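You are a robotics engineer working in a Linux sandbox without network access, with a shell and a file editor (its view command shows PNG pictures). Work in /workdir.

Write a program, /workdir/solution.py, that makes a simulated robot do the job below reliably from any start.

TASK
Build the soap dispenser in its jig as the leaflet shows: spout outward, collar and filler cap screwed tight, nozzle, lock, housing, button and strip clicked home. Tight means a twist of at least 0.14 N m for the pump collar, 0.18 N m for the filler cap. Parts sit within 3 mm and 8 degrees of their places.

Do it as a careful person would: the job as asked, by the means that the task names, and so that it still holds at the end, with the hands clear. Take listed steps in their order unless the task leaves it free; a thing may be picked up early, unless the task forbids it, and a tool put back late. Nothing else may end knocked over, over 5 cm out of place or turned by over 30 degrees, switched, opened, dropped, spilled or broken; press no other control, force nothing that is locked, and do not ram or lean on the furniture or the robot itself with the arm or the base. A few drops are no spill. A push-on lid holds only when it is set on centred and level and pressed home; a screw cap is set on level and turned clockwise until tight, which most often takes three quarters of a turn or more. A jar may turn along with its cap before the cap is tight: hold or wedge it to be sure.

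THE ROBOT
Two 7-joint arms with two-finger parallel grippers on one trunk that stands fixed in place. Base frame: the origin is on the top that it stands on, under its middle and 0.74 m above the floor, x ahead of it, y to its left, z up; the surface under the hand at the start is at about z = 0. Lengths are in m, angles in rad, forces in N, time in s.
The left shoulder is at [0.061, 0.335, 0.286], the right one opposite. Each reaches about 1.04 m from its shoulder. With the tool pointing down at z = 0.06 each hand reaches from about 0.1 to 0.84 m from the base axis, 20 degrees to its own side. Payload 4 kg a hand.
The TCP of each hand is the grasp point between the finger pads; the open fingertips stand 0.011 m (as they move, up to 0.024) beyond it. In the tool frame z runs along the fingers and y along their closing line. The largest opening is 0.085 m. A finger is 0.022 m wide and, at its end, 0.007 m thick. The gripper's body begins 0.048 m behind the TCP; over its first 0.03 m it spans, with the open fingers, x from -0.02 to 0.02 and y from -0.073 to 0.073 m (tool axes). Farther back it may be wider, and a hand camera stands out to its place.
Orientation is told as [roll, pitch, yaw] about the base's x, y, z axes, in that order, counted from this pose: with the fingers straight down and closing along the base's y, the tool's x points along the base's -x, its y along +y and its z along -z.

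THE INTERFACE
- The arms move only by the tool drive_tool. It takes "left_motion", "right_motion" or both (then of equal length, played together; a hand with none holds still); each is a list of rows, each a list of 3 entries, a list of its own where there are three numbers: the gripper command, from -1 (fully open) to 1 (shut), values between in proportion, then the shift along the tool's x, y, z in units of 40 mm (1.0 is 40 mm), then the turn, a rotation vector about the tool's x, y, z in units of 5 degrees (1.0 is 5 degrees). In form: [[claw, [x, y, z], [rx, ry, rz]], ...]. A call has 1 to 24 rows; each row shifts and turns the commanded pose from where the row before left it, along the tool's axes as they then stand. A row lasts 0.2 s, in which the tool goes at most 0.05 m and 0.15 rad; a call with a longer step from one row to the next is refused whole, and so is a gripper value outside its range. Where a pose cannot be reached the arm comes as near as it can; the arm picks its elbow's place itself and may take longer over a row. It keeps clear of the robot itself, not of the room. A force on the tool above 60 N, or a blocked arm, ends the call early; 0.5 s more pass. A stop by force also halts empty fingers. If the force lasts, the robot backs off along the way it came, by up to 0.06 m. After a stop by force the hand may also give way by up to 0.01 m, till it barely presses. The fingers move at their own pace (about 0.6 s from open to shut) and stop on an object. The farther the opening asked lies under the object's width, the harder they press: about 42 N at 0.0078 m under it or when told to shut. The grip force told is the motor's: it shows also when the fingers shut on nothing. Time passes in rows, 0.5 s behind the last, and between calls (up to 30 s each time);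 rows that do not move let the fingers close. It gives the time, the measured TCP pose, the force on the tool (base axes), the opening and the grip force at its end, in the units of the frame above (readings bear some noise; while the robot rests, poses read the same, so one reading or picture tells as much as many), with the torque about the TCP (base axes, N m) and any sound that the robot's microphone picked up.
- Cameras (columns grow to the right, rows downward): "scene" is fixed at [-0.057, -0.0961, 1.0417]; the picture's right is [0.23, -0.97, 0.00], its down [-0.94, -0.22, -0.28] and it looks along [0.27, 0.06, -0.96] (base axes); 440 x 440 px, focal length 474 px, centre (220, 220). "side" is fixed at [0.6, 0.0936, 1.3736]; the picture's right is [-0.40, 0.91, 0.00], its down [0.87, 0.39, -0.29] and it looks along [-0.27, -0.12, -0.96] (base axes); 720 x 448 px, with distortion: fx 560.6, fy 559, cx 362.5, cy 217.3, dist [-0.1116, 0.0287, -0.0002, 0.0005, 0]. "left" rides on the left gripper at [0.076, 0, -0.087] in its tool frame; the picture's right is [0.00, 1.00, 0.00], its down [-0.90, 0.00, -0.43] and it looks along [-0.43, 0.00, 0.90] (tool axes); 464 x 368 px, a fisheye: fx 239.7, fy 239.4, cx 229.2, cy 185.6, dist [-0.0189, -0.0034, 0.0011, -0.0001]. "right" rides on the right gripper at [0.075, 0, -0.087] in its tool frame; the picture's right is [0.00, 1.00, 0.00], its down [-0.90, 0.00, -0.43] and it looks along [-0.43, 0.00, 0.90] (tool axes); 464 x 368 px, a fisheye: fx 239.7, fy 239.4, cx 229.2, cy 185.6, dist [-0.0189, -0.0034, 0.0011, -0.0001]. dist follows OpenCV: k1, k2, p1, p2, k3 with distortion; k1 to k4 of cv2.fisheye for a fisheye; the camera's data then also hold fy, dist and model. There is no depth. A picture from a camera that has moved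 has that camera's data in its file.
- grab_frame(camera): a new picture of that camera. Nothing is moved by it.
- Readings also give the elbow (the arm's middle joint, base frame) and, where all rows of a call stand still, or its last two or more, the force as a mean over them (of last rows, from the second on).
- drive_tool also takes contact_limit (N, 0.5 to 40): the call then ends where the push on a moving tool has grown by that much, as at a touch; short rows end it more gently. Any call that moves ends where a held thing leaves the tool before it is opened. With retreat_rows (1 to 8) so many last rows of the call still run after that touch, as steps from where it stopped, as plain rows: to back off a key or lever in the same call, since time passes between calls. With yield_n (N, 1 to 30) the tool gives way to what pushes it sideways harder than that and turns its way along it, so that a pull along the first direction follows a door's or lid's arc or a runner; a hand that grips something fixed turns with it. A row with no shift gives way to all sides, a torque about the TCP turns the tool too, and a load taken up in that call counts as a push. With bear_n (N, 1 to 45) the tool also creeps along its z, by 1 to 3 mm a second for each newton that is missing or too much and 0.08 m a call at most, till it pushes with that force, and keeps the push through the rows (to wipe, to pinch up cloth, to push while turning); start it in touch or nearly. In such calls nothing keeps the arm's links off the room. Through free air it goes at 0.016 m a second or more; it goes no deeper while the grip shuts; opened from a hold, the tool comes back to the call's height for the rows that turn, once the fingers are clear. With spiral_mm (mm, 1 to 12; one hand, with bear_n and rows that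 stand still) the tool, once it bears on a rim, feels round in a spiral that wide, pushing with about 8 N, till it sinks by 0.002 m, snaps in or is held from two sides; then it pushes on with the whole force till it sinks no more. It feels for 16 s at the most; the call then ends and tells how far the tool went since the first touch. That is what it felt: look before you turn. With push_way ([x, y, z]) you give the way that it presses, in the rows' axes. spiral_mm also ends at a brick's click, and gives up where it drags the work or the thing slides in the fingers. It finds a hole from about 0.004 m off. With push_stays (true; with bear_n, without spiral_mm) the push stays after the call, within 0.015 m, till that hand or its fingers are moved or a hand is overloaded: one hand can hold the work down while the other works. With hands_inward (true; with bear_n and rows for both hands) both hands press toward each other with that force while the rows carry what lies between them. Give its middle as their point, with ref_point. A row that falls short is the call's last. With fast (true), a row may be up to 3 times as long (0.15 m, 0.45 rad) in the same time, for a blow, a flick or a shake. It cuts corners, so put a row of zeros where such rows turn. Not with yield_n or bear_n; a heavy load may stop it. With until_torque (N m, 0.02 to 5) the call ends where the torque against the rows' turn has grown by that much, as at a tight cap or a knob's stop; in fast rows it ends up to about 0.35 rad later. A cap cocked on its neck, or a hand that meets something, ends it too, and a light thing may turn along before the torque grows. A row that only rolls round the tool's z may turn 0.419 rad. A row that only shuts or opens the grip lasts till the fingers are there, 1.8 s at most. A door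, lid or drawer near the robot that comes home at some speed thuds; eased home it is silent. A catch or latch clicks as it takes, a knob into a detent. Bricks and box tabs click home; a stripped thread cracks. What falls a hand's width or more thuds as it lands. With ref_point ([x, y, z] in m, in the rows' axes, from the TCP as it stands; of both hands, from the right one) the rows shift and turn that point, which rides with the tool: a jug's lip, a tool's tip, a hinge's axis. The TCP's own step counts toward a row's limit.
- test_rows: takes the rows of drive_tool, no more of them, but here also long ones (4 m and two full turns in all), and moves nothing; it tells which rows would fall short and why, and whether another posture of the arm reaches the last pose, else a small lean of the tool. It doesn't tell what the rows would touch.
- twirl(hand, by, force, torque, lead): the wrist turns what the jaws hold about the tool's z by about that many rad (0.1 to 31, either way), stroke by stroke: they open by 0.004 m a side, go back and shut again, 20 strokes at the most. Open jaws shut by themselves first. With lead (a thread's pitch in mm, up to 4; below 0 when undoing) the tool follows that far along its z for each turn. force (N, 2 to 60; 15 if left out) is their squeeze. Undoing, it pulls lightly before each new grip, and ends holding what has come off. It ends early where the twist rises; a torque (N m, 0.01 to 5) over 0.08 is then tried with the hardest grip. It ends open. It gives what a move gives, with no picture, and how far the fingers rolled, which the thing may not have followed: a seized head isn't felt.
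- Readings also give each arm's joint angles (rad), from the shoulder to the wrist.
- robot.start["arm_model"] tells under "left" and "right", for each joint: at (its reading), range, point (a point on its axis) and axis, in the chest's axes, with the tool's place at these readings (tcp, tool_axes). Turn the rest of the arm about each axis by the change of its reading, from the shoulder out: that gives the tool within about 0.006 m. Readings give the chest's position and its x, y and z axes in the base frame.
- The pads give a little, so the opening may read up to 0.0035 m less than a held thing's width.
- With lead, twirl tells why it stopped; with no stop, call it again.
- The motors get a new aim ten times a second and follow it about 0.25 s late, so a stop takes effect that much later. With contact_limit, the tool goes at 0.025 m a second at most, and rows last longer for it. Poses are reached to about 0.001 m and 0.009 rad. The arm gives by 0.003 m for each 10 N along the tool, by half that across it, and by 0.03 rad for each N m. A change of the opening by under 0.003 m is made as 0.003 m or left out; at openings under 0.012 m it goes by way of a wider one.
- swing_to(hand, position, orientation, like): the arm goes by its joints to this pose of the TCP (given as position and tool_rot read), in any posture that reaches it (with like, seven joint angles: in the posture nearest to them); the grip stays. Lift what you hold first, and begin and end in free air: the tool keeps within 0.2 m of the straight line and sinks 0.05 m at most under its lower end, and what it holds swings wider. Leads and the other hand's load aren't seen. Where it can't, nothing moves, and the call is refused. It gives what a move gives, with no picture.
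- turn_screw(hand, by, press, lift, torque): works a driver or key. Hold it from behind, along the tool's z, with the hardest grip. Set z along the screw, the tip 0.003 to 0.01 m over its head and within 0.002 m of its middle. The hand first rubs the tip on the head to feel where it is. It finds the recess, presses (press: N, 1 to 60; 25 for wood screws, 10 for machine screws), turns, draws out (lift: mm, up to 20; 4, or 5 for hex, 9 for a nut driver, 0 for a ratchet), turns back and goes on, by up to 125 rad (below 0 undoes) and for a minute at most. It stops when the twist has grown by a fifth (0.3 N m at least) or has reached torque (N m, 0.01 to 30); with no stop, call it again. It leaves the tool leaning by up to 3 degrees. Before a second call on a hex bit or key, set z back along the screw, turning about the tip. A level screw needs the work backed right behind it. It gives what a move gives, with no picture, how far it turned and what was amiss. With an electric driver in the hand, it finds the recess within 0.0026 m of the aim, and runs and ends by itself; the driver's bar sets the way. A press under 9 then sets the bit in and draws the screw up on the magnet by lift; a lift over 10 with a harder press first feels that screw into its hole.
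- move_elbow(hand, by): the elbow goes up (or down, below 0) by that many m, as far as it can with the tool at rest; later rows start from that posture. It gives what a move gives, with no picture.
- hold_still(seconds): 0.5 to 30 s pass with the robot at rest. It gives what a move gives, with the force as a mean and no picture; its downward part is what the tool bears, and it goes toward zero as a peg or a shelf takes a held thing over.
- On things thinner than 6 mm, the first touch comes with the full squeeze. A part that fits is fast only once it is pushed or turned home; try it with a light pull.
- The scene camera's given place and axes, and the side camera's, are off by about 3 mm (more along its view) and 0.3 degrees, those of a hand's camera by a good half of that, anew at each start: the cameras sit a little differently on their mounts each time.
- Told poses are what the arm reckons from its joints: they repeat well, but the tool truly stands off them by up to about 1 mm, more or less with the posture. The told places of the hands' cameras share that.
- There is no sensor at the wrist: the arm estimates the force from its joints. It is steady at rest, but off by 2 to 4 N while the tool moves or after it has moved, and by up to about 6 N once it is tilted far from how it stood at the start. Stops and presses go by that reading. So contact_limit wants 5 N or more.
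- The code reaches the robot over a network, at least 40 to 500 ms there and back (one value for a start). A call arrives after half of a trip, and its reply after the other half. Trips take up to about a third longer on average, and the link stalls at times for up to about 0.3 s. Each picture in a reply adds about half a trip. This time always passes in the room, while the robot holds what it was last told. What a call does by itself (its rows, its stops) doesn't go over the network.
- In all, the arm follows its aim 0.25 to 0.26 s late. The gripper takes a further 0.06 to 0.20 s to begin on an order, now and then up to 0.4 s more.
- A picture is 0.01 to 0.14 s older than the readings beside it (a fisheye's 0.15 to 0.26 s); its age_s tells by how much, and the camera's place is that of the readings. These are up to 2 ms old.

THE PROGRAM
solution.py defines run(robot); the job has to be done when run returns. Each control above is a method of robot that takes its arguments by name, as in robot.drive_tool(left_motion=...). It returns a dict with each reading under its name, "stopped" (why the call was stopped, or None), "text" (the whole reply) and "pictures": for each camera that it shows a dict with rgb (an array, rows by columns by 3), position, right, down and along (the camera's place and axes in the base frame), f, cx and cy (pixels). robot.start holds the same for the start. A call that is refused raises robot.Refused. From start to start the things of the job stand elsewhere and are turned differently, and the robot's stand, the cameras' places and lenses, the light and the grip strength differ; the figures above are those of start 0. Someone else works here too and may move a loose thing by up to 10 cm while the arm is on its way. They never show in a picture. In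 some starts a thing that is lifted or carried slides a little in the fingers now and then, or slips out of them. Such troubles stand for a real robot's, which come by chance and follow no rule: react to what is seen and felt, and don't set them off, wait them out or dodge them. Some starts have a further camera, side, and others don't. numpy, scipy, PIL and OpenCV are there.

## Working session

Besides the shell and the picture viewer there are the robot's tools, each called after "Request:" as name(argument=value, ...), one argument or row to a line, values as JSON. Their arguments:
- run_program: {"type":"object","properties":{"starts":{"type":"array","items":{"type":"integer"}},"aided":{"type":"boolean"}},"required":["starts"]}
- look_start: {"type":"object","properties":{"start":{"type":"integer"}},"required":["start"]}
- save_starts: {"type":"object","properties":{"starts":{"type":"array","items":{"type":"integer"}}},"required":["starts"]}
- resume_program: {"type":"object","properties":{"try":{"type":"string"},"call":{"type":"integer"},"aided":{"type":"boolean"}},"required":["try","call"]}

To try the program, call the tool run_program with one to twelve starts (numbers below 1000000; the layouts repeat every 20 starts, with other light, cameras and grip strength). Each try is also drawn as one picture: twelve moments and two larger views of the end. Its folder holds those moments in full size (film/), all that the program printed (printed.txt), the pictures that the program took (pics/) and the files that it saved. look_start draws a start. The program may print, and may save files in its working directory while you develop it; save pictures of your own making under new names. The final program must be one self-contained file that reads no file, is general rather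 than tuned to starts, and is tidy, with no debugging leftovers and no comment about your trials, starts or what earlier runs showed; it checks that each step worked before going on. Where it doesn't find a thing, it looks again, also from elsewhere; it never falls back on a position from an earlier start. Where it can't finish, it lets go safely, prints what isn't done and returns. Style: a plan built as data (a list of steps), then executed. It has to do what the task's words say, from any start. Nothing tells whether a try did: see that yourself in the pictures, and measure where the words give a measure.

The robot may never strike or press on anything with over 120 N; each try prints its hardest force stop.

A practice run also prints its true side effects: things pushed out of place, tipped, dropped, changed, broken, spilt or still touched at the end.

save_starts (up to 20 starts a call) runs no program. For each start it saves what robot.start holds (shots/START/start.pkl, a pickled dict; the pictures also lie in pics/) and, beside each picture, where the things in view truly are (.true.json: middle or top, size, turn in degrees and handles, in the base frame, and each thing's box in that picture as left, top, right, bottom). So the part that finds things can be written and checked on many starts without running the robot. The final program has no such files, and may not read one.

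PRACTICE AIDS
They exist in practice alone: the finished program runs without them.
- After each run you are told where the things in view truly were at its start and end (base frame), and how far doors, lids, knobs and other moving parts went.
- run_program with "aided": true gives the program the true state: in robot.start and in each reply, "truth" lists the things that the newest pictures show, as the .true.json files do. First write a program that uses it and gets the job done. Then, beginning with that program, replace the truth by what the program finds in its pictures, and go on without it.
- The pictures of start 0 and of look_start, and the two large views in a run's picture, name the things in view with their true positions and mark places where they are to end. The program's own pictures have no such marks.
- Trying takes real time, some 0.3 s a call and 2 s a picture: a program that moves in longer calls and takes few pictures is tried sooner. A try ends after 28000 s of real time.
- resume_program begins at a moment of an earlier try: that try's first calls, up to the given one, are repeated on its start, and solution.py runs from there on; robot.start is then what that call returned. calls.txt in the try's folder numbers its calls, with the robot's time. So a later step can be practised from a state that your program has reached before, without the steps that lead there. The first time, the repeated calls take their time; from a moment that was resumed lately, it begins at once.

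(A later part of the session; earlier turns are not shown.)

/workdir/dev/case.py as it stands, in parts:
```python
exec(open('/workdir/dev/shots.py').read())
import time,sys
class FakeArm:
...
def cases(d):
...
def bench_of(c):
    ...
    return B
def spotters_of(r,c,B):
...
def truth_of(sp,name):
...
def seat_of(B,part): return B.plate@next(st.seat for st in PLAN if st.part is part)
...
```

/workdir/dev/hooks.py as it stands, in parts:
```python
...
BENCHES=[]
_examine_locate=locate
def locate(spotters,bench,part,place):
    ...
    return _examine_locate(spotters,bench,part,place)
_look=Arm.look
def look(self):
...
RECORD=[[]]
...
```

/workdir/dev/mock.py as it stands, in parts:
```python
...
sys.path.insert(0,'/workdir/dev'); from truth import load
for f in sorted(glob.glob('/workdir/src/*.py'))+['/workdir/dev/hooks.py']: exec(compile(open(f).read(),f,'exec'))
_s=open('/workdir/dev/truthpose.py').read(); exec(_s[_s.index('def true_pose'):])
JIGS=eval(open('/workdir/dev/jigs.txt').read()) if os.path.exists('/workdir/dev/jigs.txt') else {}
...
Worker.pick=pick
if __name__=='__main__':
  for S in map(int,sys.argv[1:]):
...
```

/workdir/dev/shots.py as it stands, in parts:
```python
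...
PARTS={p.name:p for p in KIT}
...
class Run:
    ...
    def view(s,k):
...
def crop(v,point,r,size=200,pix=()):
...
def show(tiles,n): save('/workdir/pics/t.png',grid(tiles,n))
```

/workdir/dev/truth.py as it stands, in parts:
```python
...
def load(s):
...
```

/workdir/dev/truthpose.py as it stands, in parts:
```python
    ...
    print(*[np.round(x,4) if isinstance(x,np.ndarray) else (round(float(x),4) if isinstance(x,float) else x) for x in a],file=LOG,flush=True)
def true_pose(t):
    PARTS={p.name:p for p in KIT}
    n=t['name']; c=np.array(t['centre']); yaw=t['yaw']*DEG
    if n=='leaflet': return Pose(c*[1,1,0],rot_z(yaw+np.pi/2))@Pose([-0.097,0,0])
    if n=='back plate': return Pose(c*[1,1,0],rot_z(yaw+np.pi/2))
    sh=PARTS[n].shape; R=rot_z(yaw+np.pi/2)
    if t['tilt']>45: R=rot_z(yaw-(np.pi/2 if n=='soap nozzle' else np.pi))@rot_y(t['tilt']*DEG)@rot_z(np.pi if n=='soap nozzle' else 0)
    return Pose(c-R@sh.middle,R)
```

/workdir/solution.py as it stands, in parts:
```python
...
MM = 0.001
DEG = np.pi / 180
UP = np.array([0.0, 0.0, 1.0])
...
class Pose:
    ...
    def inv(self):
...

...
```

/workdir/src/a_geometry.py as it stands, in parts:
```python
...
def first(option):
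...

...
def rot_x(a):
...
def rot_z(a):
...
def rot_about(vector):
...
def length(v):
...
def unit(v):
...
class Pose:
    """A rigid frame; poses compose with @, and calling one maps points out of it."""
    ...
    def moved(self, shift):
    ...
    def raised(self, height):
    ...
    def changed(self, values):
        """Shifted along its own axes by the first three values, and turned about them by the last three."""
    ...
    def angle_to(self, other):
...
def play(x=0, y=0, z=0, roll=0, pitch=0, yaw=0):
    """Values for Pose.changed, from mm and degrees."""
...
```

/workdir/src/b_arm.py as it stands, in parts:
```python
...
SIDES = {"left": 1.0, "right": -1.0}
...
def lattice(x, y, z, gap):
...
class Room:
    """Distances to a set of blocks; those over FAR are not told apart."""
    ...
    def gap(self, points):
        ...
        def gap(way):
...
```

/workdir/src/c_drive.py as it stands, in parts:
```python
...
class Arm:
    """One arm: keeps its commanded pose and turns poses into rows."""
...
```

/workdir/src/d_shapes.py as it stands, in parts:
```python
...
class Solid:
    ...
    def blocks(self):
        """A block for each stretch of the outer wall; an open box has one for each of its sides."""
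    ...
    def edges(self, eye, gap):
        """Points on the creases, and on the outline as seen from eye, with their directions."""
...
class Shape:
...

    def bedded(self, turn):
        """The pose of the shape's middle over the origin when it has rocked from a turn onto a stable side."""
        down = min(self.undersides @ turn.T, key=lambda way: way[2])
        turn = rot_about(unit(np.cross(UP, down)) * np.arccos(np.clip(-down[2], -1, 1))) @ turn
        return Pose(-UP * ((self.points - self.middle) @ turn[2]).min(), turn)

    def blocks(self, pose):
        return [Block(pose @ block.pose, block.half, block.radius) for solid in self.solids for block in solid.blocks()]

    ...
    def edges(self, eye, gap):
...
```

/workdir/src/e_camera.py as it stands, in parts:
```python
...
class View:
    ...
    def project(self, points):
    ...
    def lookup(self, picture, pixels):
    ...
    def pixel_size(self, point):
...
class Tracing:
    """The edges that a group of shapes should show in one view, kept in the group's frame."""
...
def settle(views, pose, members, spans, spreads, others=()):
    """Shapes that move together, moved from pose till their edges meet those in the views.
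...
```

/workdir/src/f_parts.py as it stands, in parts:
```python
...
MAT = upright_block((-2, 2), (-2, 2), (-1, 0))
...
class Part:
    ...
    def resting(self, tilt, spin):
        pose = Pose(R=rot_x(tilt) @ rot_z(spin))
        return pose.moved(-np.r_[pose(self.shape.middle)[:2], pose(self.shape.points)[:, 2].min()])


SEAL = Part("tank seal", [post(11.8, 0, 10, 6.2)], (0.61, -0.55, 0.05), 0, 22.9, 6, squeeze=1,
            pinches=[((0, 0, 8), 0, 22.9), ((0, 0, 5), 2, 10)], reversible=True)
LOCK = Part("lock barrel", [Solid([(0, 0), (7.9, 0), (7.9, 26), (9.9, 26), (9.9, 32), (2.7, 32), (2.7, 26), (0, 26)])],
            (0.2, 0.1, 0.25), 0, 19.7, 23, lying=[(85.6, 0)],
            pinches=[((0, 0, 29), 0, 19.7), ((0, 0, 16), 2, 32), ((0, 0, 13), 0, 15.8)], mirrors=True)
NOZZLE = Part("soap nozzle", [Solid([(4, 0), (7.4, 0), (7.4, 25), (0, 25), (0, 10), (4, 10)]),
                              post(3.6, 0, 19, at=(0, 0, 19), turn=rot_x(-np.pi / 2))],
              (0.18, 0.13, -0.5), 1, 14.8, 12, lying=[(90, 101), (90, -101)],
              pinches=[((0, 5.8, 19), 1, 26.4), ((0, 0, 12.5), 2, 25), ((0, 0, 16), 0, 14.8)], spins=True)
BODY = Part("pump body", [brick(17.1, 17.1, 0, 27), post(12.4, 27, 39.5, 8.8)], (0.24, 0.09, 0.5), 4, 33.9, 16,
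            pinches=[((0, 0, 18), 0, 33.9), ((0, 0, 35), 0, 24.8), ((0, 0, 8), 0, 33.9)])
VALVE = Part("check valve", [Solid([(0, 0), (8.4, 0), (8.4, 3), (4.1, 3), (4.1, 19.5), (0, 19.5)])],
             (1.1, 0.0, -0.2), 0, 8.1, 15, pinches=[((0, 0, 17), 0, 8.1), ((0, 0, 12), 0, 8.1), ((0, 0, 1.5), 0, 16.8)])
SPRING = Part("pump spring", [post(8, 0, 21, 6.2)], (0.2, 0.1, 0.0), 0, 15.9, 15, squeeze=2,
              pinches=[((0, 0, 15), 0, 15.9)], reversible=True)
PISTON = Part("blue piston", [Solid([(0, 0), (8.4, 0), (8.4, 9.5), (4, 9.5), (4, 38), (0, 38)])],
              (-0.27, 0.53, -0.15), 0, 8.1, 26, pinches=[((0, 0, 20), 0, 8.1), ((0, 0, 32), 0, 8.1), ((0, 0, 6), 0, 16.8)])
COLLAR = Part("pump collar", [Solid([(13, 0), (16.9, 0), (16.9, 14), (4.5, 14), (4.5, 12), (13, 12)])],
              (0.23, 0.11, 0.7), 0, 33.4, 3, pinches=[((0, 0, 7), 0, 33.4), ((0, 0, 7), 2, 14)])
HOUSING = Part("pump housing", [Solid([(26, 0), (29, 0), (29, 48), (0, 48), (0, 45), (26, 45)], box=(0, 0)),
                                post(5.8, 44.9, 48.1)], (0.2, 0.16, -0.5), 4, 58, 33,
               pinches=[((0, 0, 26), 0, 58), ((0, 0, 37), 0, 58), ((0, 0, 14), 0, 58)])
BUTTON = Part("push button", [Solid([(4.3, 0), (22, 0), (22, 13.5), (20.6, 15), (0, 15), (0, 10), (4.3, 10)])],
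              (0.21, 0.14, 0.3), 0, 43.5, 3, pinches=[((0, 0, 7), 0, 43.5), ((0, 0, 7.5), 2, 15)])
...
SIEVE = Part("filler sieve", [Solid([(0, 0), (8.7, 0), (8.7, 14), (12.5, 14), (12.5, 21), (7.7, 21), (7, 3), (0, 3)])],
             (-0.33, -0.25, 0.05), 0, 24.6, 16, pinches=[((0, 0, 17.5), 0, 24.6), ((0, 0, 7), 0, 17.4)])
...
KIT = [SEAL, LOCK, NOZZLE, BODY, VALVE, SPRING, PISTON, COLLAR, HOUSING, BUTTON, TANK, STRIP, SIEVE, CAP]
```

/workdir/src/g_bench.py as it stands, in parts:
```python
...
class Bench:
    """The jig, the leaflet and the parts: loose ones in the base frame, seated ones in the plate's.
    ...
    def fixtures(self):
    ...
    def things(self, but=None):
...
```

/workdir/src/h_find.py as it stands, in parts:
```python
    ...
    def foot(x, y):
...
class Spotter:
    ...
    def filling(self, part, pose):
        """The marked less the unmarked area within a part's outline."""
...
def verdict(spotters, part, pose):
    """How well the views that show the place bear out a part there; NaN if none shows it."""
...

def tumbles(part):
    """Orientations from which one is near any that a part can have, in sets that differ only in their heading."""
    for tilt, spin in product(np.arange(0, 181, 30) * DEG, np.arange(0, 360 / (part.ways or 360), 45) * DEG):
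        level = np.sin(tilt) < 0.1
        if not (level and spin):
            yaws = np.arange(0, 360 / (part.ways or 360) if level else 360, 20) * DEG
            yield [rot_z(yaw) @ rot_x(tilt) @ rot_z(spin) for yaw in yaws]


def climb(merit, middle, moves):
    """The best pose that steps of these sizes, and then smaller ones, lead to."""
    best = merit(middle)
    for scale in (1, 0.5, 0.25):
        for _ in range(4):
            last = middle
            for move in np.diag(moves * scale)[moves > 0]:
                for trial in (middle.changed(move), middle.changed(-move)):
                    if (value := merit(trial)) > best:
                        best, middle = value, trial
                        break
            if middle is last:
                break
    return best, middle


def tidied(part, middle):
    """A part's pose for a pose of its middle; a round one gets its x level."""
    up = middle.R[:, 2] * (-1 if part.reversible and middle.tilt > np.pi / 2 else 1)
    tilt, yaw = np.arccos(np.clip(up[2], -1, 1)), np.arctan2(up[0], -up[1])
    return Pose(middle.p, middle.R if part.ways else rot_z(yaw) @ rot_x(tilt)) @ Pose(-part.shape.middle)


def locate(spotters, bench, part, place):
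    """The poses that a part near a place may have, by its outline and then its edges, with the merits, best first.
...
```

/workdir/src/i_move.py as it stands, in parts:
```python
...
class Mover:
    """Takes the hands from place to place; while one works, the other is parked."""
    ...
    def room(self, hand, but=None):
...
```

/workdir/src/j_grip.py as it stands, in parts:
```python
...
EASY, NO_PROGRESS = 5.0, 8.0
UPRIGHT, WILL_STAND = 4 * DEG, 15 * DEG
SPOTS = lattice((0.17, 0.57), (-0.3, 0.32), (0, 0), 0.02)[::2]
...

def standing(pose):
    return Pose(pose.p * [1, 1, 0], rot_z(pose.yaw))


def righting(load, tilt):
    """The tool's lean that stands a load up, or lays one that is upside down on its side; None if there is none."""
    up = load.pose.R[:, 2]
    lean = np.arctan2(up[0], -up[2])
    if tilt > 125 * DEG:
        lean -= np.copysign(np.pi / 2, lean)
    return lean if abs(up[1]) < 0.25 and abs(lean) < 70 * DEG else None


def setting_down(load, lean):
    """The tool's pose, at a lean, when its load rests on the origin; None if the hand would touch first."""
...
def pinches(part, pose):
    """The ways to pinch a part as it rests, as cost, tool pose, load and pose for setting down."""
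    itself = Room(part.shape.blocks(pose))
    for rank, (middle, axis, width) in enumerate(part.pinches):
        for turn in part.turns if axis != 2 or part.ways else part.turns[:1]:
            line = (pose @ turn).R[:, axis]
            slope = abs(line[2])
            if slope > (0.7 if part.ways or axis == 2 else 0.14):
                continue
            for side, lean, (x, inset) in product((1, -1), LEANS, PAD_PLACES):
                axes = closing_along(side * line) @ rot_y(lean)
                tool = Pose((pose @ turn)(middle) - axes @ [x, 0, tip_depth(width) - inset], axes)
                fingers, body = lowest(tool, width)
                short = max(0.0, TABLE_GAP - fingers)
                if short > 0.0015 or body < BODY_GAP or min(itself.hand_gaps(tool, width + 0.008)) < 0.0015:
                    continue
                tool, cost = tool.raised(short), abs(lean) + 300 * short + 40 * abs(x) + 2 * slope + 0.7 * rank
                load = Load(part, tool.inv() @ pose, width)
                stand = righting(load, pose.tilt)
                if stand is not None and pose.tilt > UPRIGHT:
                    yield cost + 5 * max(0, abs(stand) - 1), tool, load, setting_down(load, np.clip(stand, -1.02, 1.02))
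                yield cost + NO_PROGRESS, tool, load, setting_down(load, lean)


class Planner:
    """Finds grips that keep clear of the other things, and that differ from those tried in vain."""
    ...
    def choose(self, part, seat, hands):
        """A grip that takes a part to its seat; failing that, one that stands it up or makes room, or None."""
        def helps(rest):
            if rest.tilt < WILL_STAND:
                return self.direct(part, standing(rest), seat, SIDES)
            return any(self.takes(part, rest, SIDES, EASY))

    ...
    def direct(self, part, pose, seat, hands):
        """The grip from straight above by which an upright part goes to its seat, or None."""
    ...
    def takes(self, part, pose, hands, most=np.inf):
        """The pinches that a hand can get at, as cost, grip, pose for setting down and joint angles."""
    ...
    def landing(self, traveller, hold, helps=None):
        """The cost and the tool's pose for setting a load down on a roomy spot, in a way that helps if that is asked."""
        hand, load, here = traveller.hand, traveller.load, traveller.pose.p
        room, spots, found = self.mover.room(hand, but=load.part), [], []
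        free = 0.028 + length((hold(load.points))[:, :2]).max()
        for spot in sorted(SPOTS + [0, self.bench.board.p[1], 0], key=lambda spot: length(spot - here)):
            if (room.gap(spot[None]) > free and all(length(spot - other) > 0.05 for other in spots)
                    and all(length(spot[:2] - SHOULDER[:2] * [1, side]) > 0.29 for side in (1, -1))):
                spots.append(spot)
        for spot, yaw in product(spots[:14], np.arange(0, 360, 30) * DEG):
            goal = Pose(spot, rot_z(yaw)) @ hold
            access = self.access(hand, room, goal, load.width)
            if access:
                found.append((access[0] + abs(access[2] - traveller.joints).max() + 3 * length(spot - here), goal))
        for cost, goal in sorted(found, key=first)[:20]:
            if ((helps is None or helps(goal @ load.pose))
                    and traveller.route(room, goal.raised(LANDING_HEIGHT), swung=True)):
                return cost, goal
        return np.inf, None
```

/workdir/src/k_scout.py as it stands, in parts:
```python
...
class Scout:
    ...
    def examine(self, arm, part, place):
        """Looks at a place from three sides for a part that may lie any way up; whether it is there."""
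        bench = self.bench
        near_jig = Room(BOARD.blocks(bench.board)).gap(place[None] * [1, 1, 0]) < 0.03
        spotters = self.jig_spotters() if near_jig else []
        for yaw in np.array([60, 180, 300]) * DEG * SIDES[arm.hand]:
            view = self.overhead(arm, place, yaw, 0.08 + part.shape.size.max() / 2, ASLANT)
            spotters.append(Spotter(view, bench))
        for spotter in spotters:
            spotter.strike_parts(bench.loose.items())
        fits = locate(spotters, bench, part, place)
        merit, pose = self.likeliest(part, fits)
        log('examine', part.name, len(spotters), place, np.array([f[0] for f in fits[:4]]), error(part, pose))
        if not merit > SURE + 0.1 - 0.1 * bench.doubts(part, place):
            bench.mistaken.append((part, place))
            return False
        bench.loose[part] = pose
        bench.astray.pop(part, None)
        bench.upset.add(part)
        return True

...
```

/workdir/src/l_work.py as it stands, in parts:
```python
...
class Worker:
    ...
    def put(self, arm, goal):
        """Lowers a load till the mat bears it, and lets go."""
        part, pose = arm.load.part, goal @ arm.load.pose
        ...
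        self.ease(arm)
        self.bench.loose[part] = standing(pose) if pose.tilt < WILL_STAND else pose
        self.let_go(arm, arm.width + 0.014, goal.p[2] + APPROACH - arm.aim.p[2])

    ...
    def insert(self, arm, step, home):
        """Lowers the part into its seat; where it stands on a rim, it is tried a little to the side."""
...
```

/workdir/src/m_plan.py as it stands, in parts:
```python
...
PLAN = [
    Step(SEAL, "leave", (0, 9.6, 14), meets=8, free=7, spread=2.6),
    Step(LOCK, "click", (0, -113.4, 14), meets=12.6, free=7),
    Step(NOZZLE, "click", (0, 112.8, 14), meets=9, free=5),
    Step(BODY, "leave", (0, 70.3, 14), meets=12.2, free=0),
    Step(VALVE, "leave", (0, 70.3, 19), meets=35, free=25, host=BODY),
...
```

```bash
cd /workdir; cat > /tmp/v3.py <<'EOF'
exec(open('/workdir/dev/case.py').read())
import copy
tiles=[]
for a in sys.argv[1:]:
    d,pic=a.split(':'); r=Run(d); c=next(c for c in cases(d) if c['pic']==int(pic)); B=bench_of(c); part=PARTS[c['part']]
    sp=spotters_of(r,c,B); F=locate(sp,B,part,c['place']); P=F[0][1]; T=truth_of(sp,part.name); ce=np.array(T['centre']) if T else c['place']
    for m,Q in F[:12]: print('%.2f'%m,(Q(part.shape.middle)-ce)/MM,round(Q.tilt/DEG),round(Q.yaw/DEG),'verdict %.2f'%verdict(sp,part,Q),'fill %.0f'%(1e6*sum(s.filling(part,Q) for s in sp)))
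    print(T)
    for s in sp[-3:]:
        v=s.view; rad=14+0.8*part.shape.size.max()/v.pixel_size(ce)
        u=copy.copy(v); u.image=np.dstack([(s.marks+1)*127]*3); tiles.append(crop(u,ce,rad,200)); tr=Tracing(v,P,[(part.shape,Pose())],B.fixtures()); tiles.append(crop(v,ce,rad,200,v.project(P(tr.points))))
show(tiles,6)
EOF
python3 /tmp/v3.py 026_start18:65
```

```text
0.81 [ 1.67 -3.75  3.75] 0 148 verdict 0.53 fill 482
0.80 [ 1.74 -3.89  3.75] 0 150 verdict 0.52 fill 487
0.79 [ 1.6  -3.81  3.75] 0 154 verdict 0.53 fill 485
0.79 [ 1.55 -3.86  3.75] 0 149 verdict 0.52 fill 482
0.75 [ 0.84 -2.79  0.35] 104 -129 verdict 0.47 fill 446
0.64 [ 1.73 -3.34  3.75] 180 152 verdict 0.44 fill 270
0.64 [ 1.13 -3.07  3.75] 180 0 verdict 0.43 fill 263
0.64 [ 1.66 -4.36  3.75] 180 -70 verdict 0.44 fill 261
0.64 [ 1.28 -4.67  3.75] 180 -177 verdict 0.44 fill 251
0.62 [ 1.83 -3.94  3.75] 180 2 verdict 0.43 fill 265
{'name': 'check valve', 'centre': [0.451, -0.012, 0.006], 'size': [0.017, 0.017, 0.021], 'yaw': 100.0, 'tilt': 105, 'foot_top_z': [-0.006, 0.018]}
```

View /workdir/pics/t.png

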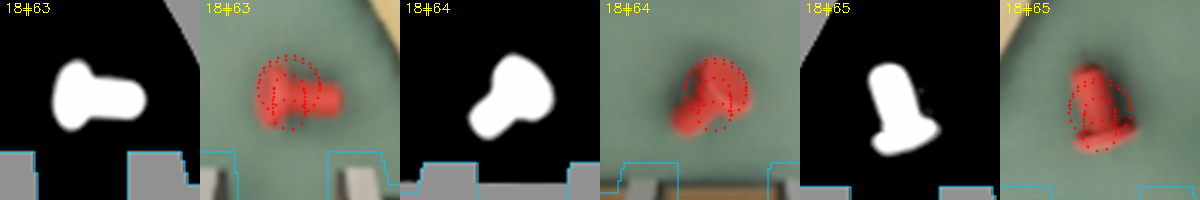

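```bash
cd /workdir; python3 - <<'EOF'
import sys; sys.path.insert(0,'/workdir/dev'); from ed import *
cut('d_shapes','    def bedded(','    def blocks(self, pose):','')
sub('f_parts','''        return pose.moved(-np.r_[pose(self.shape.middle)[:2], pose(self.shape.points)[:, 2].min()])
''','''        return pose.moved(-np.r_[pose(self.shape.middle)[:2], pose(self.shape.points)[:, 2].min()])

    @cached_property
    def sides(self):
        """The different rests into which the part can fall."""
        found = []
        for up in -self.shape.undersides:
            rest = self.resting(np.arccos(np.clip(up[2], -1, 1)), np.arctan2(*up[:2]) * (self.ways > 0))
            if not (self.reversible and up[2] < -0.9) and all((rest @ turn).R[2] @ other.R[2] < 0.985
                                                              for turn, other in product(self.turns, found)):
                found.append(rest)
        return found

    @cached_property
    def rights(self):
        """The tilt from which the part surely rocks back onto its foot."""
        return 0.7 * np.arctan2(self.shape.solids[0].section[:2, 0].max(), self.shape.middle[2])

    def dropped(self, pose):
        """Where the part comes to rest when it is let go on the mat."""
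        down = -UP if pose.tilt < self.rights else min(self.shape.undersides, key=lambda way: way @ pose.R[2])
        axis = np.cross(UP, pose.R @ down)
        rest = Pose(R=rot_about(unit(axis) * np.arctan2(length(axis), -down @ pose.R[2])) @ pose.R)
        return rest.moved(np.r_[(pose(self.shape.middle) - rest(self.shape.middle))[:2],
                                -rest(self.shape.points)[:, 2].min()])
''')
cut('h_find','def tumbles(','def climb(','''def headings(part, level):
    """The yaws at which a part looks different, when its axis is upright or is not."""
    return np.arange(0, 360 / (part.ways or 360) if level else 360, 20) * DEG


''')
cut('h_find','def tidied(',None,'''def tidied(part, pose):
    """The same pose, but a round part has its x level and a reversible one its top up."""
    up = pose.R[:, 2] * (-1 if part.reversible and pose.tilt > np.pi / 2 + 0.01 else 1)
    tilt, yaw = np.arccos(np.clip(up[2], -1, 1)), np.arctan2(up[0], -up[1])
    return Pose(pose(part.shape.middle), pose.R if part.ways else rot_z(yaw) @ rot_x(tilt)) @ Pose(-part.shape.middle)


class Locator:
    """Finds a part's pose in views from several sides, by its outline and then by its edges.

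    A part lies on the mat on a stable side, or it is propped by something else; it neither floats nor sinks in.
    """

    def __init__(self, spotters, bench, part):
        self.spotters, self.part, self.others = spotters, part, bench.things(but=part)
        self.props, self.room = Room(bench.blocks(but=part)), Room(bench.blocks(but=part) + [MAT])
        self.skin, self.centred = part.shape.edges(UP + MM, 0.006)[0], Pose(-part.shape.middle)

    def misfit(self, pose, room):
        return max(0.0, abs(room.gap(pose(self.skin))) - 0.0015)

    def outline_merit(self, pose):
        return (np.mean([spotter.filling(self.part, pose) for spotter in self.spotters])
                - 0.3 * self.misfit(pose, self.room) * np.median(self.part.shape.size))

    def lowered(self, middle):
        for _ in range(5):
            middle = middle.raised(-self.room.gap((middle @ self.centred)(self.skin)))
        return middle

    def by_edges(self, frame, lie, spreads):
        for _ in range(2):
            frame, fit = settle([spotter.view for spotter in self.spotters], frame, [(self.part.shape, lie)],
                                play(), spreads, self.others)
        return fit, frame @ lie

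    def flat(self, spot):
        """For each stable side, the fits with the ends either way round."""
        for rest in self.part.sides:
            def merit(frame):
                return self.outline_merit(frame @ rest)

            yaws = headings(self.part, np.sin(rest.tilt) < 0.1)
            _, best = max((climb(merit, Pose(spot * [1, 1, 0], rot_z(yaw)), play(4, 4)) for yaw in yaws), key=first)
            for turn in (0, 180) if yaws[-1] > np.pi else (0,):
                _, frame = climb(merit, best.changed(play(yaw=turn)), play(3, 3, yaw=10))
                yield 0.0, *self.by_edges(frame, rest, play(3, 3, yaw=8))

    def propped(self, spot):
        """Fits at any tilt, with the doubt that they raise."""
        def merit(middle):
            return self.outline_merit(middle @ self.centred)

        part, turning, found = self.part, float(self.part.ways > 0), []
        above, spins = spot + UP * part.shape.size.max() / 2, np.arange(0, 360 / (part.ways or 360), 45) * DEG
        trials = [max((self.lowered(Pose(above, rot_z(yaw) @ rot_x(tilt * DEG) @ rot_z(spin)))
                       for yaw in headings(part, tilt % 180 == 0)), key=merit)
                  for tilt in range(0, 181, 30) for spin in (spins if tilt % 180 else [0.0])]
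        for _, middle in sorted((climb(merit, trial, play(4, 4, 4, 12, 12, 12 * turning))
                                 for trial in sorted(trials, key=merit)[-14:]), key=first, reverse=True)[:8]:
            for flip in (play(), play(roll=180), play(pitch=180), play(yaw=180))[:4 if turning else 2]:
                pose = middle.changed(flip) @ self.centred
                if self.misfit(pose, self.props) < 0.004 and all(
                        pose.angle_to(other) > 8 * DEG or length(pose.p - other.p) > 0.003 for other in found):
                    fit, pose = self.by_edges(middle.changed(flip), self.centred, play(3, 3, 3, 8, 8, 8 * turning))
                    found.append(pose)
                    yield 0.08 + 40 * max(0.0, self.misfit(pose, self.props) - self.misfit(pose, self.room)), fit, pose

    def fits(self, place):
        """The poses that the part may have near a place, with their merits, best first."""
        size, spots = self.part.shape.size, place * [1, 1, 0] + lattice((-0.03, 0.03), (-0.03, 0.03), (0.006, 0.1), 0.004)
        votes = sum(s.view.lookup(cv2.blur(s.marks, (int(np.median(size) / s.view.pixel_size(place)),) * 2),
                                  s.view.project(spots)) for s in self.spotters)
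        spot = spots[np.argmax(votes - 10 * length(spots - place))]
        found = list(self.flat(spot))
        if self.props.gap(np.array([spot, spot * [1, 1, 0]])) < 0.7 * size.max() + 0.005:
            found += self.propped(spot)
        count = np.mean([fit.count for _, fit, _ in found]) + 1
        return sorted(((0.25 + (fit.support - 0.25) * fit.count / count - 40 * self.misfit(pose, self.room) - doubt
                        + np.nan_to_num(verdict(self.spotters, self.part, pose)), tidied(self.part, pose))
                       for doubt, fit, pose in found), key=first, reverse=True)
''')
sub('k_scout','fits = locate(spotters, bench, part, place)','fits = Locator(spotters, bench, part).fits(place)')
cut('dev/hooks.py','_examine_locate=locate','_look=Arm.look','''_li,_lf=Locator.__init__,Locator.fits
def li(self,spotters,bench,part): self.bench=bench; _li(self,spotters,bench,part)
def lf(self,place):
    bench,part,spotters=self.bench,self.part,self.spotters
    BENCHES.append(dict(pic=NOW['pics'],n=len(spotters),part=part.name,place=place,board=(bench.board.p,bench.board.R),plate=(bench.plate.p,bench.plate.R),leaflet=bench.leaflet and (bench.leaflet.p,bench.leaflet.R),
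        loose={q.name:(P.p,P.R) for q,P in bench.loose.items()},seated=[q.name for q in bench.seated],views=[s.view.number for s in spotters],record=RECORD[-1]))
    pickle.dump(BENCHES,open('benches.pkl','wb'))
    return _lf(self,place)
Locator.__init__,Locator.fits=li,lf
''')
open('dev/case.py','a').write("def locate(sp,B,part,place): return Locator(sp,B,part).fits(place)\n")
sub('j_grip','UPRIGHT, WILL_STAND = 4 * DEG, 15 * DEG','UPRIGHT, MOST_LEAN = 4 * DEG, 58 * DEG')
cut('j_grip','def standing(','def righting(','')
sub('j_grip','abs(lean) < 70 * DEG else None','abs(lean) < MOST_LEAN + load.part.rights else None')
sub('j_grip','''                    yield cost + 5 * max(0, abs(stand) - 1), tool, load, setting_down(load, np.clip(stand, -1.02, 1.02))''',
'''                    most = np.clip(stand, -MOST_LEAN, MOST_LEAN)
                    yield cost + 5 * abs(stand - most), tool, load, setting_down(load, most)''')
sub('j_grip','''            if rest.tilt < WILL_STAND:
                return self.direct(part, standing(rest), seat, SIDES)
            return any(self.takes(part, rest, SIDES, EASY))''','''            return self.direct(part, rest, seat, SIDES) or any(self.takes(part, rest, SIDES, EASY))''')
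sub('j_grip','helps(goal @ load.pose)','helps(load.part.dropped(goal @ load.pose))')
sub('l_work','standing(pose) if pose.tilt < WILL_STAND else pose','tidied(part, part.dropped(pose))')
EOF
python3 - <<'EOF'
exec(open('/workdir/dev/shots.py').read())
for p in KIT:
    print(p.name,round(p.rights/DEG),[(round(r.tilt/DEG),round(np.arctan2(r.R[2,0],r.R[2,1])/DEG)) for r in p.sides])
    for r in p.sides:
        Q=Pose([.3,.1,0],rot_z(1))@r; D=p.dropped(Q.changed(play(roll=3,pitch=-2))); assert D.angle_to(Q)<0.3 and abs(D(p.shape.points)[:,2].min())<1e-9,(D.angle_to(Q))
EOF
export OMP_NUM_THREADS=1 OPENBLAS_NUM_THREADS=1; time timeout 570 python3 /tmp/c2.py '026_*' > /tmp/c2.txt; grep -c ^ok /tmp/c2.txt; grep -v ^ok /tmp/c2.txt | grep -v start3: | cut -c1-150;  grep -E "start3:(48|56|62) " /tmp/c2.txt; grep ^ok /tmp/c2.txt | grep -v nozzle | cut -c1-150 | awk '{print $4, $0}' | sort -s -k1,1 | cut -d' ' -f3- | awk 'c[$3]++<3'
```

```text
tank seal 47 [(90, 0), (0, 0)]
lock barrel 18 [(86, 0), (0, 0), (180, 0)]
soap nozzle 21 [(53, 171), (168, 171), (90, 102), (90, -102), (53, -171), (0, 0), (180, 0)]
pump body 29 [(0, 0), (90, 180), (180, -180)]
check valve 29 [(104, 0), (180, 0), (0, 0)]
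pump spring 26 [(90, 0), (0, 0)]
blue piston 17 [(99, 0), (0, 0), (180, 0)]
pump collar 47 [(90, 0), (180, 0), (0, 0)]
pump housing 35 [(0, 0), (90, 180), (180, -180)]
push button 50 [(90, 0), (0, 0), (180, 0)]
soap tank 29 [(126, -90), (126, 90), (0, 0), (90, 180), (90, 90), (90, 0), (90, -90), (172, 171)]
front strip 48 [(0, 0), (90, -90), (90, 0), (180, 0)]
filler sieve 28 [(75, 0), (0, 0), (180, 0)]
filler cap 44 [(90, 0), (0, 0), (180, 0)]
95
026_start1:136 front strip NOT THERE m 1.38
FAR 026_start1:142 front strip n3 t1 err [-1.4  0.2 -0.4] z6 tilt 180 yaw 0 | 1.33:180 1.25:0 0.55:90 0.49:90 0.44:90
FAR 026_start15:40 tank seal n5 t2 err [56.8 58.1 -6. ] z11 tilt 90 yaw 0 | 0.51:0 0.45:90 0.45:90 0.26:74 0.26:73
FAR 026_start2:64 push button n3 t1 err [-3.5 -8.3 14. ] z8 tilt 0 yaw -0 | 0.52:90 0.49:90 0.32:180 0.29:0 0.17:91
BAD 026_start3:48 soap nozzle n3 t4 err [1.6 3.8 6.7] z20 tilt 89 yaw 4 | 1.20:91 1.14:89 1.09:94 1.02:50 1.01:59
BAD 026_start3:56 soap nozzle n3 t4 err [-0.4  1.9  5.9] z20 tilt 89 yaw -3 | 1.28:88 1.27:90 1.18:93 1.12:91 1.08:91
BAD 026_start3:62 soap nozzle n3 t4 err [0.2 3.7 6.9] z20 tilt 90 yaw -0 | 1.27:90 1.19:92 1.15:94 1.14:93 1.14:89
026_start1:39 lock barrel n3 t0 err [-1.  -0.3  0.1] z9 tilt 86 yaw -0 | 1.27:86 1.06:86 0.73:180 0.70:0
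026_start1:42 lock barrel n3 t0 err [-1.4 -0.7  0.1] z9 tilt 86 yaw 0 | 1.20:86 1.00:86 0.65:180 0.58:0
026_start1:45 lock barrel n3 t0 err [-0.9 -0.1  0. ] z16 tilt 0 yaw -0 | 1.09:0 0.69:180 0.39:86 0.36:86
026_start4:53 pump body n5 t3 err [-0.4  0.  -0.2] z20 tilt 180 yaw -1 | 1.25:180 1.08:0 1.08:0 0.97:89 0.88:76
026_start4:58 pump body n5 t3 err [-0.6  0.  -0.2] z20 tilt 180 yaw -1 | 1.20:180 1.03:1 1.03:1 1.03:0 1.03:1
026_start4:102 pump body n3 t0 err [-1.1  0.4  0.1] z17 tilt 90 yaw -20 | 1.36:90 0.90:180 0.70:0 0.69:90
026_start10:141 push button n3 t0 err [ 0.3 -0.  -0.5] z8 tilt 0 yaw -0 | 1.41:0 1.26:180 0.68:90 0.64:90
026_start15:158 push button n3 t0 err [ 0.7 -0.  -0.5] z8 tilt 0 yaw 0 | 1.38:0 1.14:180 0.59:90 0.54:90
026_start17:96 push button n3 t0 err [-1.  -0.4 -0.5] z8 tilt 0 yaw -0 | 1.48:0 1.34:180 0.66:90 0.62:90
026_start15:138 pump collar n3 t0 err [ 0.6 -0.6  0. ] z7 tilt 0 yaw -0 | 1.18:0 0.98:180 0.65:90 0.60:90
026_start15:141 pump collar n3 t0 err [ 0.6 -0.6  0. ] z7 tilt 0 yaw -0 | 1.19:0 1.01:180 0.64:90 0.58:90
026_start3:218 pump collar n3 t0 err [ 0.8 -0.8  0.9] z16 tilt 90 yaw 0 | 1.36:90 1.31:90 0.73:0 0.70:180
026_start10:130 pump housing n3 t2 err [-0.1 -0.   0.1] z24 tilt 0 yaw -1 | 1.08:0 0.95:180 0.68:90 0.67:90
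026_start17:85 pump housing n3 t1 err [-0.   0.3  0.1] z24 tilt 0 yaw 0 | 1.32:0 1.16:180 0.85:90 0.83:90
026_start10:71 blue piston n3 t0 err [ 0.1  0.1 -0.1] z7 tilt 99 yaw -0 | 1.29:99 0.75:0 0.63:99 0.42:180
026_start10:75 blue piston n3 t0 err [ 0.3  0.1 -0.1] z7 tilt 99 yaw 0 | 1.30:99 0.78:0 0.62:99 0.41:180
026_start10:99 blue piston n3 t0 err [-0.1  0.1 -0.1] z7 tilt 99 yaw 0 | 1.30:99 0.77:0 0.66:99 0.48:180
026_start1:24 tank seal n3 t1 err [-1.   0.1  0.6] z45 tilt 0 yaw 0 | 1.23:2 1.22:2 1.21:2 1.21:2 1.20:2
026_start1:27 tank seal n3 t1 err [-1.1 -0.   1. ] z45 tilt 0 yaw 0 | 1.25:1 1.25:1 1.24:1 1.24:1 1.24:1
026_start10:24 tank seal n3 t0 err [-1.   0.3  0.8] z11 tilt 90 yaw -0 | 1.20:90 1.20:90 0.72:0
026_start10:172 filler sieve n5 t2 err [-0.3 -0.  -0.5] z11 tilt 0 yaw 0 | 1.17:0 1.03:5 1.02:1 1.01:1 0.85:153
026_start15:181 filler sieve n3 t0 err [ 1.2 -0.1 -0.5] z11 tilt 0 yaw 0 | 1.42:0 0.86:75 0.81:75 0.79:180
026_start17:119 filler sieve n3 t0 err [ 0.5  0.4 -0.5] z11 tilt 0 yaw 0 | 1.31:0 0.79:75 0.79:75 0.69:180
026_start1:78 pump spring n3 t0 err [-1.  -0.8 -0.5] z11 tilt 0 yaw 0 | 1.46:0 0.87:90 0.87:90
026_start1:83 pump spring n3 t0 err [-0.7  0.5 -0.5] z11 tilt 0 yaw -0 | 1.50:0 0.89:90 0.89:90
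026_start15:102 pump spring n3 t0 err [ 1.1 -0.2 -0. ] z8 tilt 90 yaw -0 | 1.30:90 1.29:90 0.85:0
026_start1:130 front strip n3 t1 err [-1.6 -0.1  0. ] z14 tilt 90 yaw 0 | 1.35:90 1.33:90 0.70:0 0.64:180 0.39:90
026_start1:133 front strip n3 t1 err [-1.7 -0.   0. ] z14 tilt 90 yaw 0 | 1.37:90 1.34:90 0.70:0 0.64:180 0.40:90
026_start1:139 front strip n3 t1 err [-1.  -0.3 -0.4] z6 tilt 180 yaw -0 | 1.34:180 1.25:0 0.39:90 0.38:90 0.37:90
026_start17:56 check valve n3 t0 err [-0.5 -0.5 -1.2] z11 tilt 0 yaw 0 | 1.43:0 0.80:104 0.75:104 0.59:180
026_start18:65 check valve n3 t0 err [-0.8 -1.2  0.5] z6 tilt 105 yaw -0 | 1.33:104 0.79:0 0.73:104 0.66:180
026_start18:69 check valve n3 t0 err [ 0.8 -0.1  0.5] z6 tilt 105 yaw 0 | 1.31:104 0.79:0 0.68:104 0.63:180
real	1m52.169s
user	3m39.926s
sys	0m2.001s
```

```bash
cd /workdir; cat > /tmp/p1.py <<'EOF'
exec(open('/workdir/dev/case.py').read())
_s=open('/workdir/dev/truthpose.py').read(); exec(_s[_s.index('def true_pose'):])
def one(a):
    i,j,seed=a; st=PLAN[i]; part=st.part; rest=part.sides[j]; rng=np.random.default_rng(seed*1000+i*20+j)
    B=Bench(); B.board=B.plate=Pose((rng.uniform(.27,.41),rng.uniform(-.07,.13),0)); B.leaflet=Pose(B.board.p+[0.178,0,0])
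    B.seated={s.part:s.seat for s in PLAN[:i]}
    while 1:
        P=Pose((rng.uniform(.15,.55),B.board.p[1]+rng.uniform(-.3,.35),0),rot_z(rng.uniform(0,7)))@rest
        if Room(B.blocks()).gap(P(part.shape.points))>0.03: break
    B.loose[part]=tidied(part,P); pl=Planner(Mover(FakeRig,B)); out=[]; t0=time.time()
    for k in range(5):
        g=pl.choose(part,seat_of(B,part),SIDES)
        if g is None: out.append('NONE'); break
        if g.landing is None: break
        Q=g.landing@g.load.pose; B.loose[part]=tidied(part,part.dropped(Q)); pl.tried+= [(g.hand,g.tool),(g.hand,g.landing)]
        out.append('w%.0f L%.0f/%.0f t%.0f>%.0f'%(g.load.width/MM,180-g.tool.tilt/DEG,180-g.landing.tilt/DEG,Q.tilt/DEG,B.loose[part].tilt/DEG))
    else: out.append('LOOP')
    return '%s %d/%d %s cpu%.0f %s'%(part.name.split()[1],round(rest.tilt/DEG),round(np.arctan2(rest.R[2,0],rest.R[2,1])/DEG),np.round(P.p[:2],2),time.time()-t0,'; '.join(out))
if __name__=='__main__':
    from multiprocessing import Pool
    names=sys.argv[2:]
    A=[(i,j,s) for i,st in enumerate(PLAN) for j,r in enumerate(st.part.sides) for s in eval(sys.argv[1]) if r.tilt>.1 and (not names or st.part.name.split()[1] in names) and round(r.tilt/DEG) not in (53,126)]
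    with Pool(2) as p:
        for s in p.imap(one,A): print(s,flush=True)
EOF
export OMP_NUM_THREADS=1 OPENBLAS_NUM_THREADS=1; time timeout 570 python3 /tmp/p1.py '[0,1]'
```

```text
seal 90/0 [ 0.17 -0.3 ] cpu2 w23 L35/35 t90>90; w23 L20/58 t12>0
seal 90/0 [ 0.23 -0.06] cpu3 w23 L20/58 t12>0
barrel 86/0 [0.19 0.05] cpu5 w20 L45/41 t0>0
barrel 86/0 [0.17 0.16] cpu8 w20 L20/58 t8>0
barrel 180/0 [0.19 0.09] cpu24 w16 L35/55 t90>86; w20 L20/58 t8>0
barrel 180/0 [0.39 0.23] cpu25 w16 L45/45 t90>86; w20 L20/58 t8>0
nozzle 168/171 [0.2  0.32] cpu1 w15 L45/33 t90>53; w15 L0/53 t4>0
nozzle 168/171 [ 0.5 -0. ] cpu3 w15 L20/58 t90>53; w15 L0/53 t4>0
nozzle 90/102 [0.49 0.18] cpu1 w26 L20/58 t12>0
nozzle 90/102 [ 0.24 -0.28] cpu1 w26 L45/45 t0>0
nozzle 90/-102 [0.17 0.18] cpu2 w26 L20/20 t90>90; w26 L20/58 t12>0
nozzle 90/-102 [0.3  0.22] cpu3 w26 L35/55 t0>0
nozzle 180/0 [0.26 0.06] cpu3 w15 L35/55 t90>53; w15 L0/53 t4>0
nozzle 180/0 [0.41 0.09] cpu3 w15 L35/55 t90>53; w15 L0/53 t4>0
body 90/180 [0.54 0.45] cpu1 w25 L20/58 t12>0
body 90/180 [ 0.2  -0.21] cpu5 w34 L20/20 t90>90; w34 L35/55 t0>0
body 180/-180 [ 0.46 -0.03] cpu18 w34 L35/55 t90>90; w34 L20/58 t12>0
body 180/-180 [0.16 0.31] cpu10 w34 L35/55 t90>90; w34 L20/58 t12>0
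valve 104/0 [0.17 0.01] cpu26 NONE
valve 104/0 [0.29 0.43] cpu10 NONE
valve 180/0 [ 0.26 -0.3 ] cpu18 NONE
valve 180/0 [0.23 0.26] cpu24 NONE
spring 90/0 [ 0.26 -0.21] cpu3 w16 L20/58 t12>0
spring 90/0 [ 0.43 -0.32] cpu2 w16 L20/58 t12>0
piston 99/0 [0.27 0.05] cpu24 NONE
piston 99/0 [ 0.34 -0.17] cpu26 NONE
piston 180/0 [0.35 0.17] cpu45 w17 L35/55 t90>99; w8 L55/44 t0>0
piston 180/0 [ 0.44 -0.23] cpu37 w8 L55/35 t90>99; w8 L55/44 t0>0
collar 90/0 [0.21 0.4 ] cpu6 w33 L35/55 t0>0
collar 90/0 [0.54 0.3 ] cpu3 w33 L0/0 t90>90; w33 L0/58 t32>0
collar 180/0 [ 0.15 -0.05] cpu23 w33 L45/45 t90>90; w33 L20/58 t12>0
collar 180/0 [ 0.24 -0.21] cpu16 w33 L45/45 t90>90; w33 L0/58 t32>0
housing 90/180 [0.2  0.29] cpu5 w58 L35/55 t0>0
housing 90/180 [0.18 0.27] cpu10 w58 L35/35 t90>90; w58 L35/55 t0>0
housing 180/-180 [ 0.17 -0.28] cpu12 w58 L45/45 t90>90; w58 L20/58 t12>0
housing 180/-180 [ 0.25 -0.28] cpu16 w58 L35/55 t90>90; w58 L45/45 t0>0
button 90/0 [ 0.48 -0.02] cpu4 w44 L0/58 t32>0
button 90/0 [0.48 0.05] cpu9 w44 L20/58 t12>0
button 180/0 [0.42 0.33] cpu19 w44 L35/55 t90>90; w44 L35/55 t0>0
button 180/0 [0.5  0.27] cpu26 w44 L35/55 t90>90; w44 L45/45 t0>0
tank 90/180 [ 0.16 -0.17] cpu11 w50 L35/55 t0>0
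tank 90/180 [0.37 0.36] cpu3 w50 L20/58 t12>0
tank 90/90 [ 0.2  -0.18] cpu6 w27 L35/55 t0>0
tank 90/90 [ 0.24 -0.25] cpu3 w27 L55/35 t0>0
tank 90/0 [ 0.19 -0.  ] cpu8 w50 L35/55 t0>0
tank 90/0 [ 0.29 -0.3 ] cpu6 w50 L20/20 t90>90; w50 L20/58 t12>0
tank 90/-90 [0.2  0.29] cpu1 w27 L35/55 t0>0
tank 90/-90 [0.4  0.48] cpu7 w27 L55/35 t0>0
tank 172/171 [0.34 0.27] cpu11 w50 L35/47 t90>90; w50 L35/55 t0>0
tank 172/171 [ 0.42 -0.15] cpu17 w50 L20/58 t94>90; w50 L20/58 t12>0
strip 90/-90 [0.19 0.1 ] cpu4 w72 L20/58 t12>0
strip 90/-90 [0.21 0.34] cpu1 w72 L20/58 t12>0
strip 90/0 [0.44 0.34] cpu4 w28 L20/58 t12>0
strip 90/0 [0.21 0.38] cpu3 w28 L20/58 t12>0
strip 180/0 [ 0.23 -0.03] cpu12 w28 L20/58 t102>90; w28 L0/58 t32>0
strip 180/0 [0.33 0.4 ] cpu6 w28 L20/58 t102>90; w28 L0/58 t32>0
sieve 75/0 [ 0.25 -0.1 ] cpu12 w25 L35/40 t0>0
sieve 75/0 [ 0.38 -0.06] cpu8 w25 L20/55 t0>0
sieve 180/0 [ 0.32 -0.11] cpu234 NONE
sieve 180/0 [0.19 0.21] cpu234 NONE
cap 90/0 [ 0.44 -0.18] cpu6 w36 L35/55 t0>0
real	9m30.010s
user	0m0.481s
sys	0m0.039s
```

```bash
cd /workdir; cat > /tmp/p2.py <<'EOF'
exec(open('/workdir/dev/case.py').read())
for part,tilt in ((VALVE,104),(PISTON,99),(SIEVE,180),(SIEVE,75),(VALVE,180)):
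    rest=next(r for r in part.sides if round(r.tilt/DEG)==tilt); print(part.name,tilt)
    seen=set()
    for cost,tool,load,hold in sorted(pinches(part,tidied(part,rest)),key=first):
        k=(round(load.width/MM),round(180-tool.tilt/DEG),hold and round(180-hold.tilt/DEG),hold and round((hold@load.pose).tilt/DEG),round(cost,1))
        if cost<8 and k not in seen: seen.add(k); print('  ',k,'tool in part',load.pose.inv().p/MM, hold and round(part.dropped(hold@load.pose).tilt/DEG))
EOF
python3 /tmp/p2.py
```

```text
check valve 104
   (17, 45, None, None, np.float64(2.6)) tool in part [ 0.   20.59  5.88] None
   (17, 55, None, None, np.float64(2.6)) tool in part [ 0.   19.52  9.39] None
   (17, 35, None, None, np.float64(3.3)) tool in part [ 0.   21.04  2.24] None
   (17, 20, None, None, np.float64(4.3)) tool in part [ 0.   20.52 -3.23] None
blue piston 99
   (8, 55, 44, 0, np.float64(1.3)) tool in part [ 0.   18.91 29.79] 0
   (17, 45, None, None, np.float64(2.5)) tool in part [ 0.   20.05 12.43] None
   (17, 55, None, None, np.float64(2.6)) tool in part [ 0.   18.63 15.81] None
   (17, 35, None, None, np.float64(2.8)) tool in part [ 0.   20.86  8.85] None
filler sieve 180
   (17, 20, None, None, np.float64(2.4)) tool in part [  0.     0.53 -14.04] None
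filler sieve 75
   (25, 20, None, None, np.float64(0.3)) tool in part [ 0.   15.53 28.37] None
   (25, 20, 55, 0, np.float64(0.3)) tool in part [ 0.   15.53 28.37] 0
   (25, 35, 40, 0, np.float64(0.6)) tool in part [ 0.   12.18 32.02] 0
   (25, 20, 55, 0, np.float64(0.6)) tool in part [ 0.   12.26 34.26] 0
   (25, 20, None, None, np.float64(0.6)) tool in part [ 0.   19.94 23.29] None
   (25, 45, 30, 0, np.float64(0.8)) tool in part [ 0.    9.48 33.92] 0
   (25, 35, 40, 0, np.float64(0.9)) tool in part [ 0.   17.77 28.25] 0
   (25, 55, 20, 0, np.float64(1.0)) tool in part [ 0.    6.48 35.31] 0
   (25, 45, 30, 0, np.float64(1.1)) tool in part [ 0.   15.63 31.17] 0
   (25, 55, 20, 0, np.float64(1.2)) tool in part [ 0.   13.02 33.68] 0
   (25, 0, None, None, np.float64(1.5)) tool in part [ 0.   18.31 22.41] None
   (25, 0, 58, 17, np.float64(1.5)) tool in part [ 0.   18.31 22.41] 0
   (25, 0, None, None, np.float64(1.8)) tool in part [ 0.   17.25 29.06] None
   (25, 0, 58, 17, np.float64(1.8)) tool in part [ 0.   20.72 16.12] 0
   (17, 0, None, None, np.float64(2.5)) tool in part [ 0.   21.    5.69] None
check valve 180
   (17, 35, None, None, np.float64(2.0)) tool in part [  0.    11.05 -14.28] None
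   (17, 45, None, None, np.float64(2.2)) tool in part [  0.    13.62 -12.12] None
   (17, 35, None, None, np.float64(2.3)) tool in part [  0.    16.94 -11.01] None
   (17, 35, 55, 90, np.float64(2.3)) tool in part [  0.   -16.94 -11.01] 104
   (17, 55, None, None, np.float64(2.4)) tool in part [ 0.   15.78 -9.55] None
   (17, 45, 45, 90, np.float64(2.5)) tool in part [ 0.   18.85 -7.88] 104
   (17, 45, None, None, np.float64(2.5)) tool in part [  0.     9.38 -17.35] None
   (17, 55, 35, 90, np.float64(2.6)) tool in part [ 0.   20.19 -4.46] 104
   (17, 55, None, None, np.float64(2.6)) tool in part [  0.    12.51 -15.44] None
   (17, 20, None, None, np.float64(2.8)) tool in part [  0.     6.59 -16.6 ] None
   (17, 20, None, None, np.float64(3.1)) tool in part [  0.    13.12 -14.97] None
   (17, 20, 58, 102, np.float64(3.1)) tool in part [  0.    13.12 -14.97] 104
```

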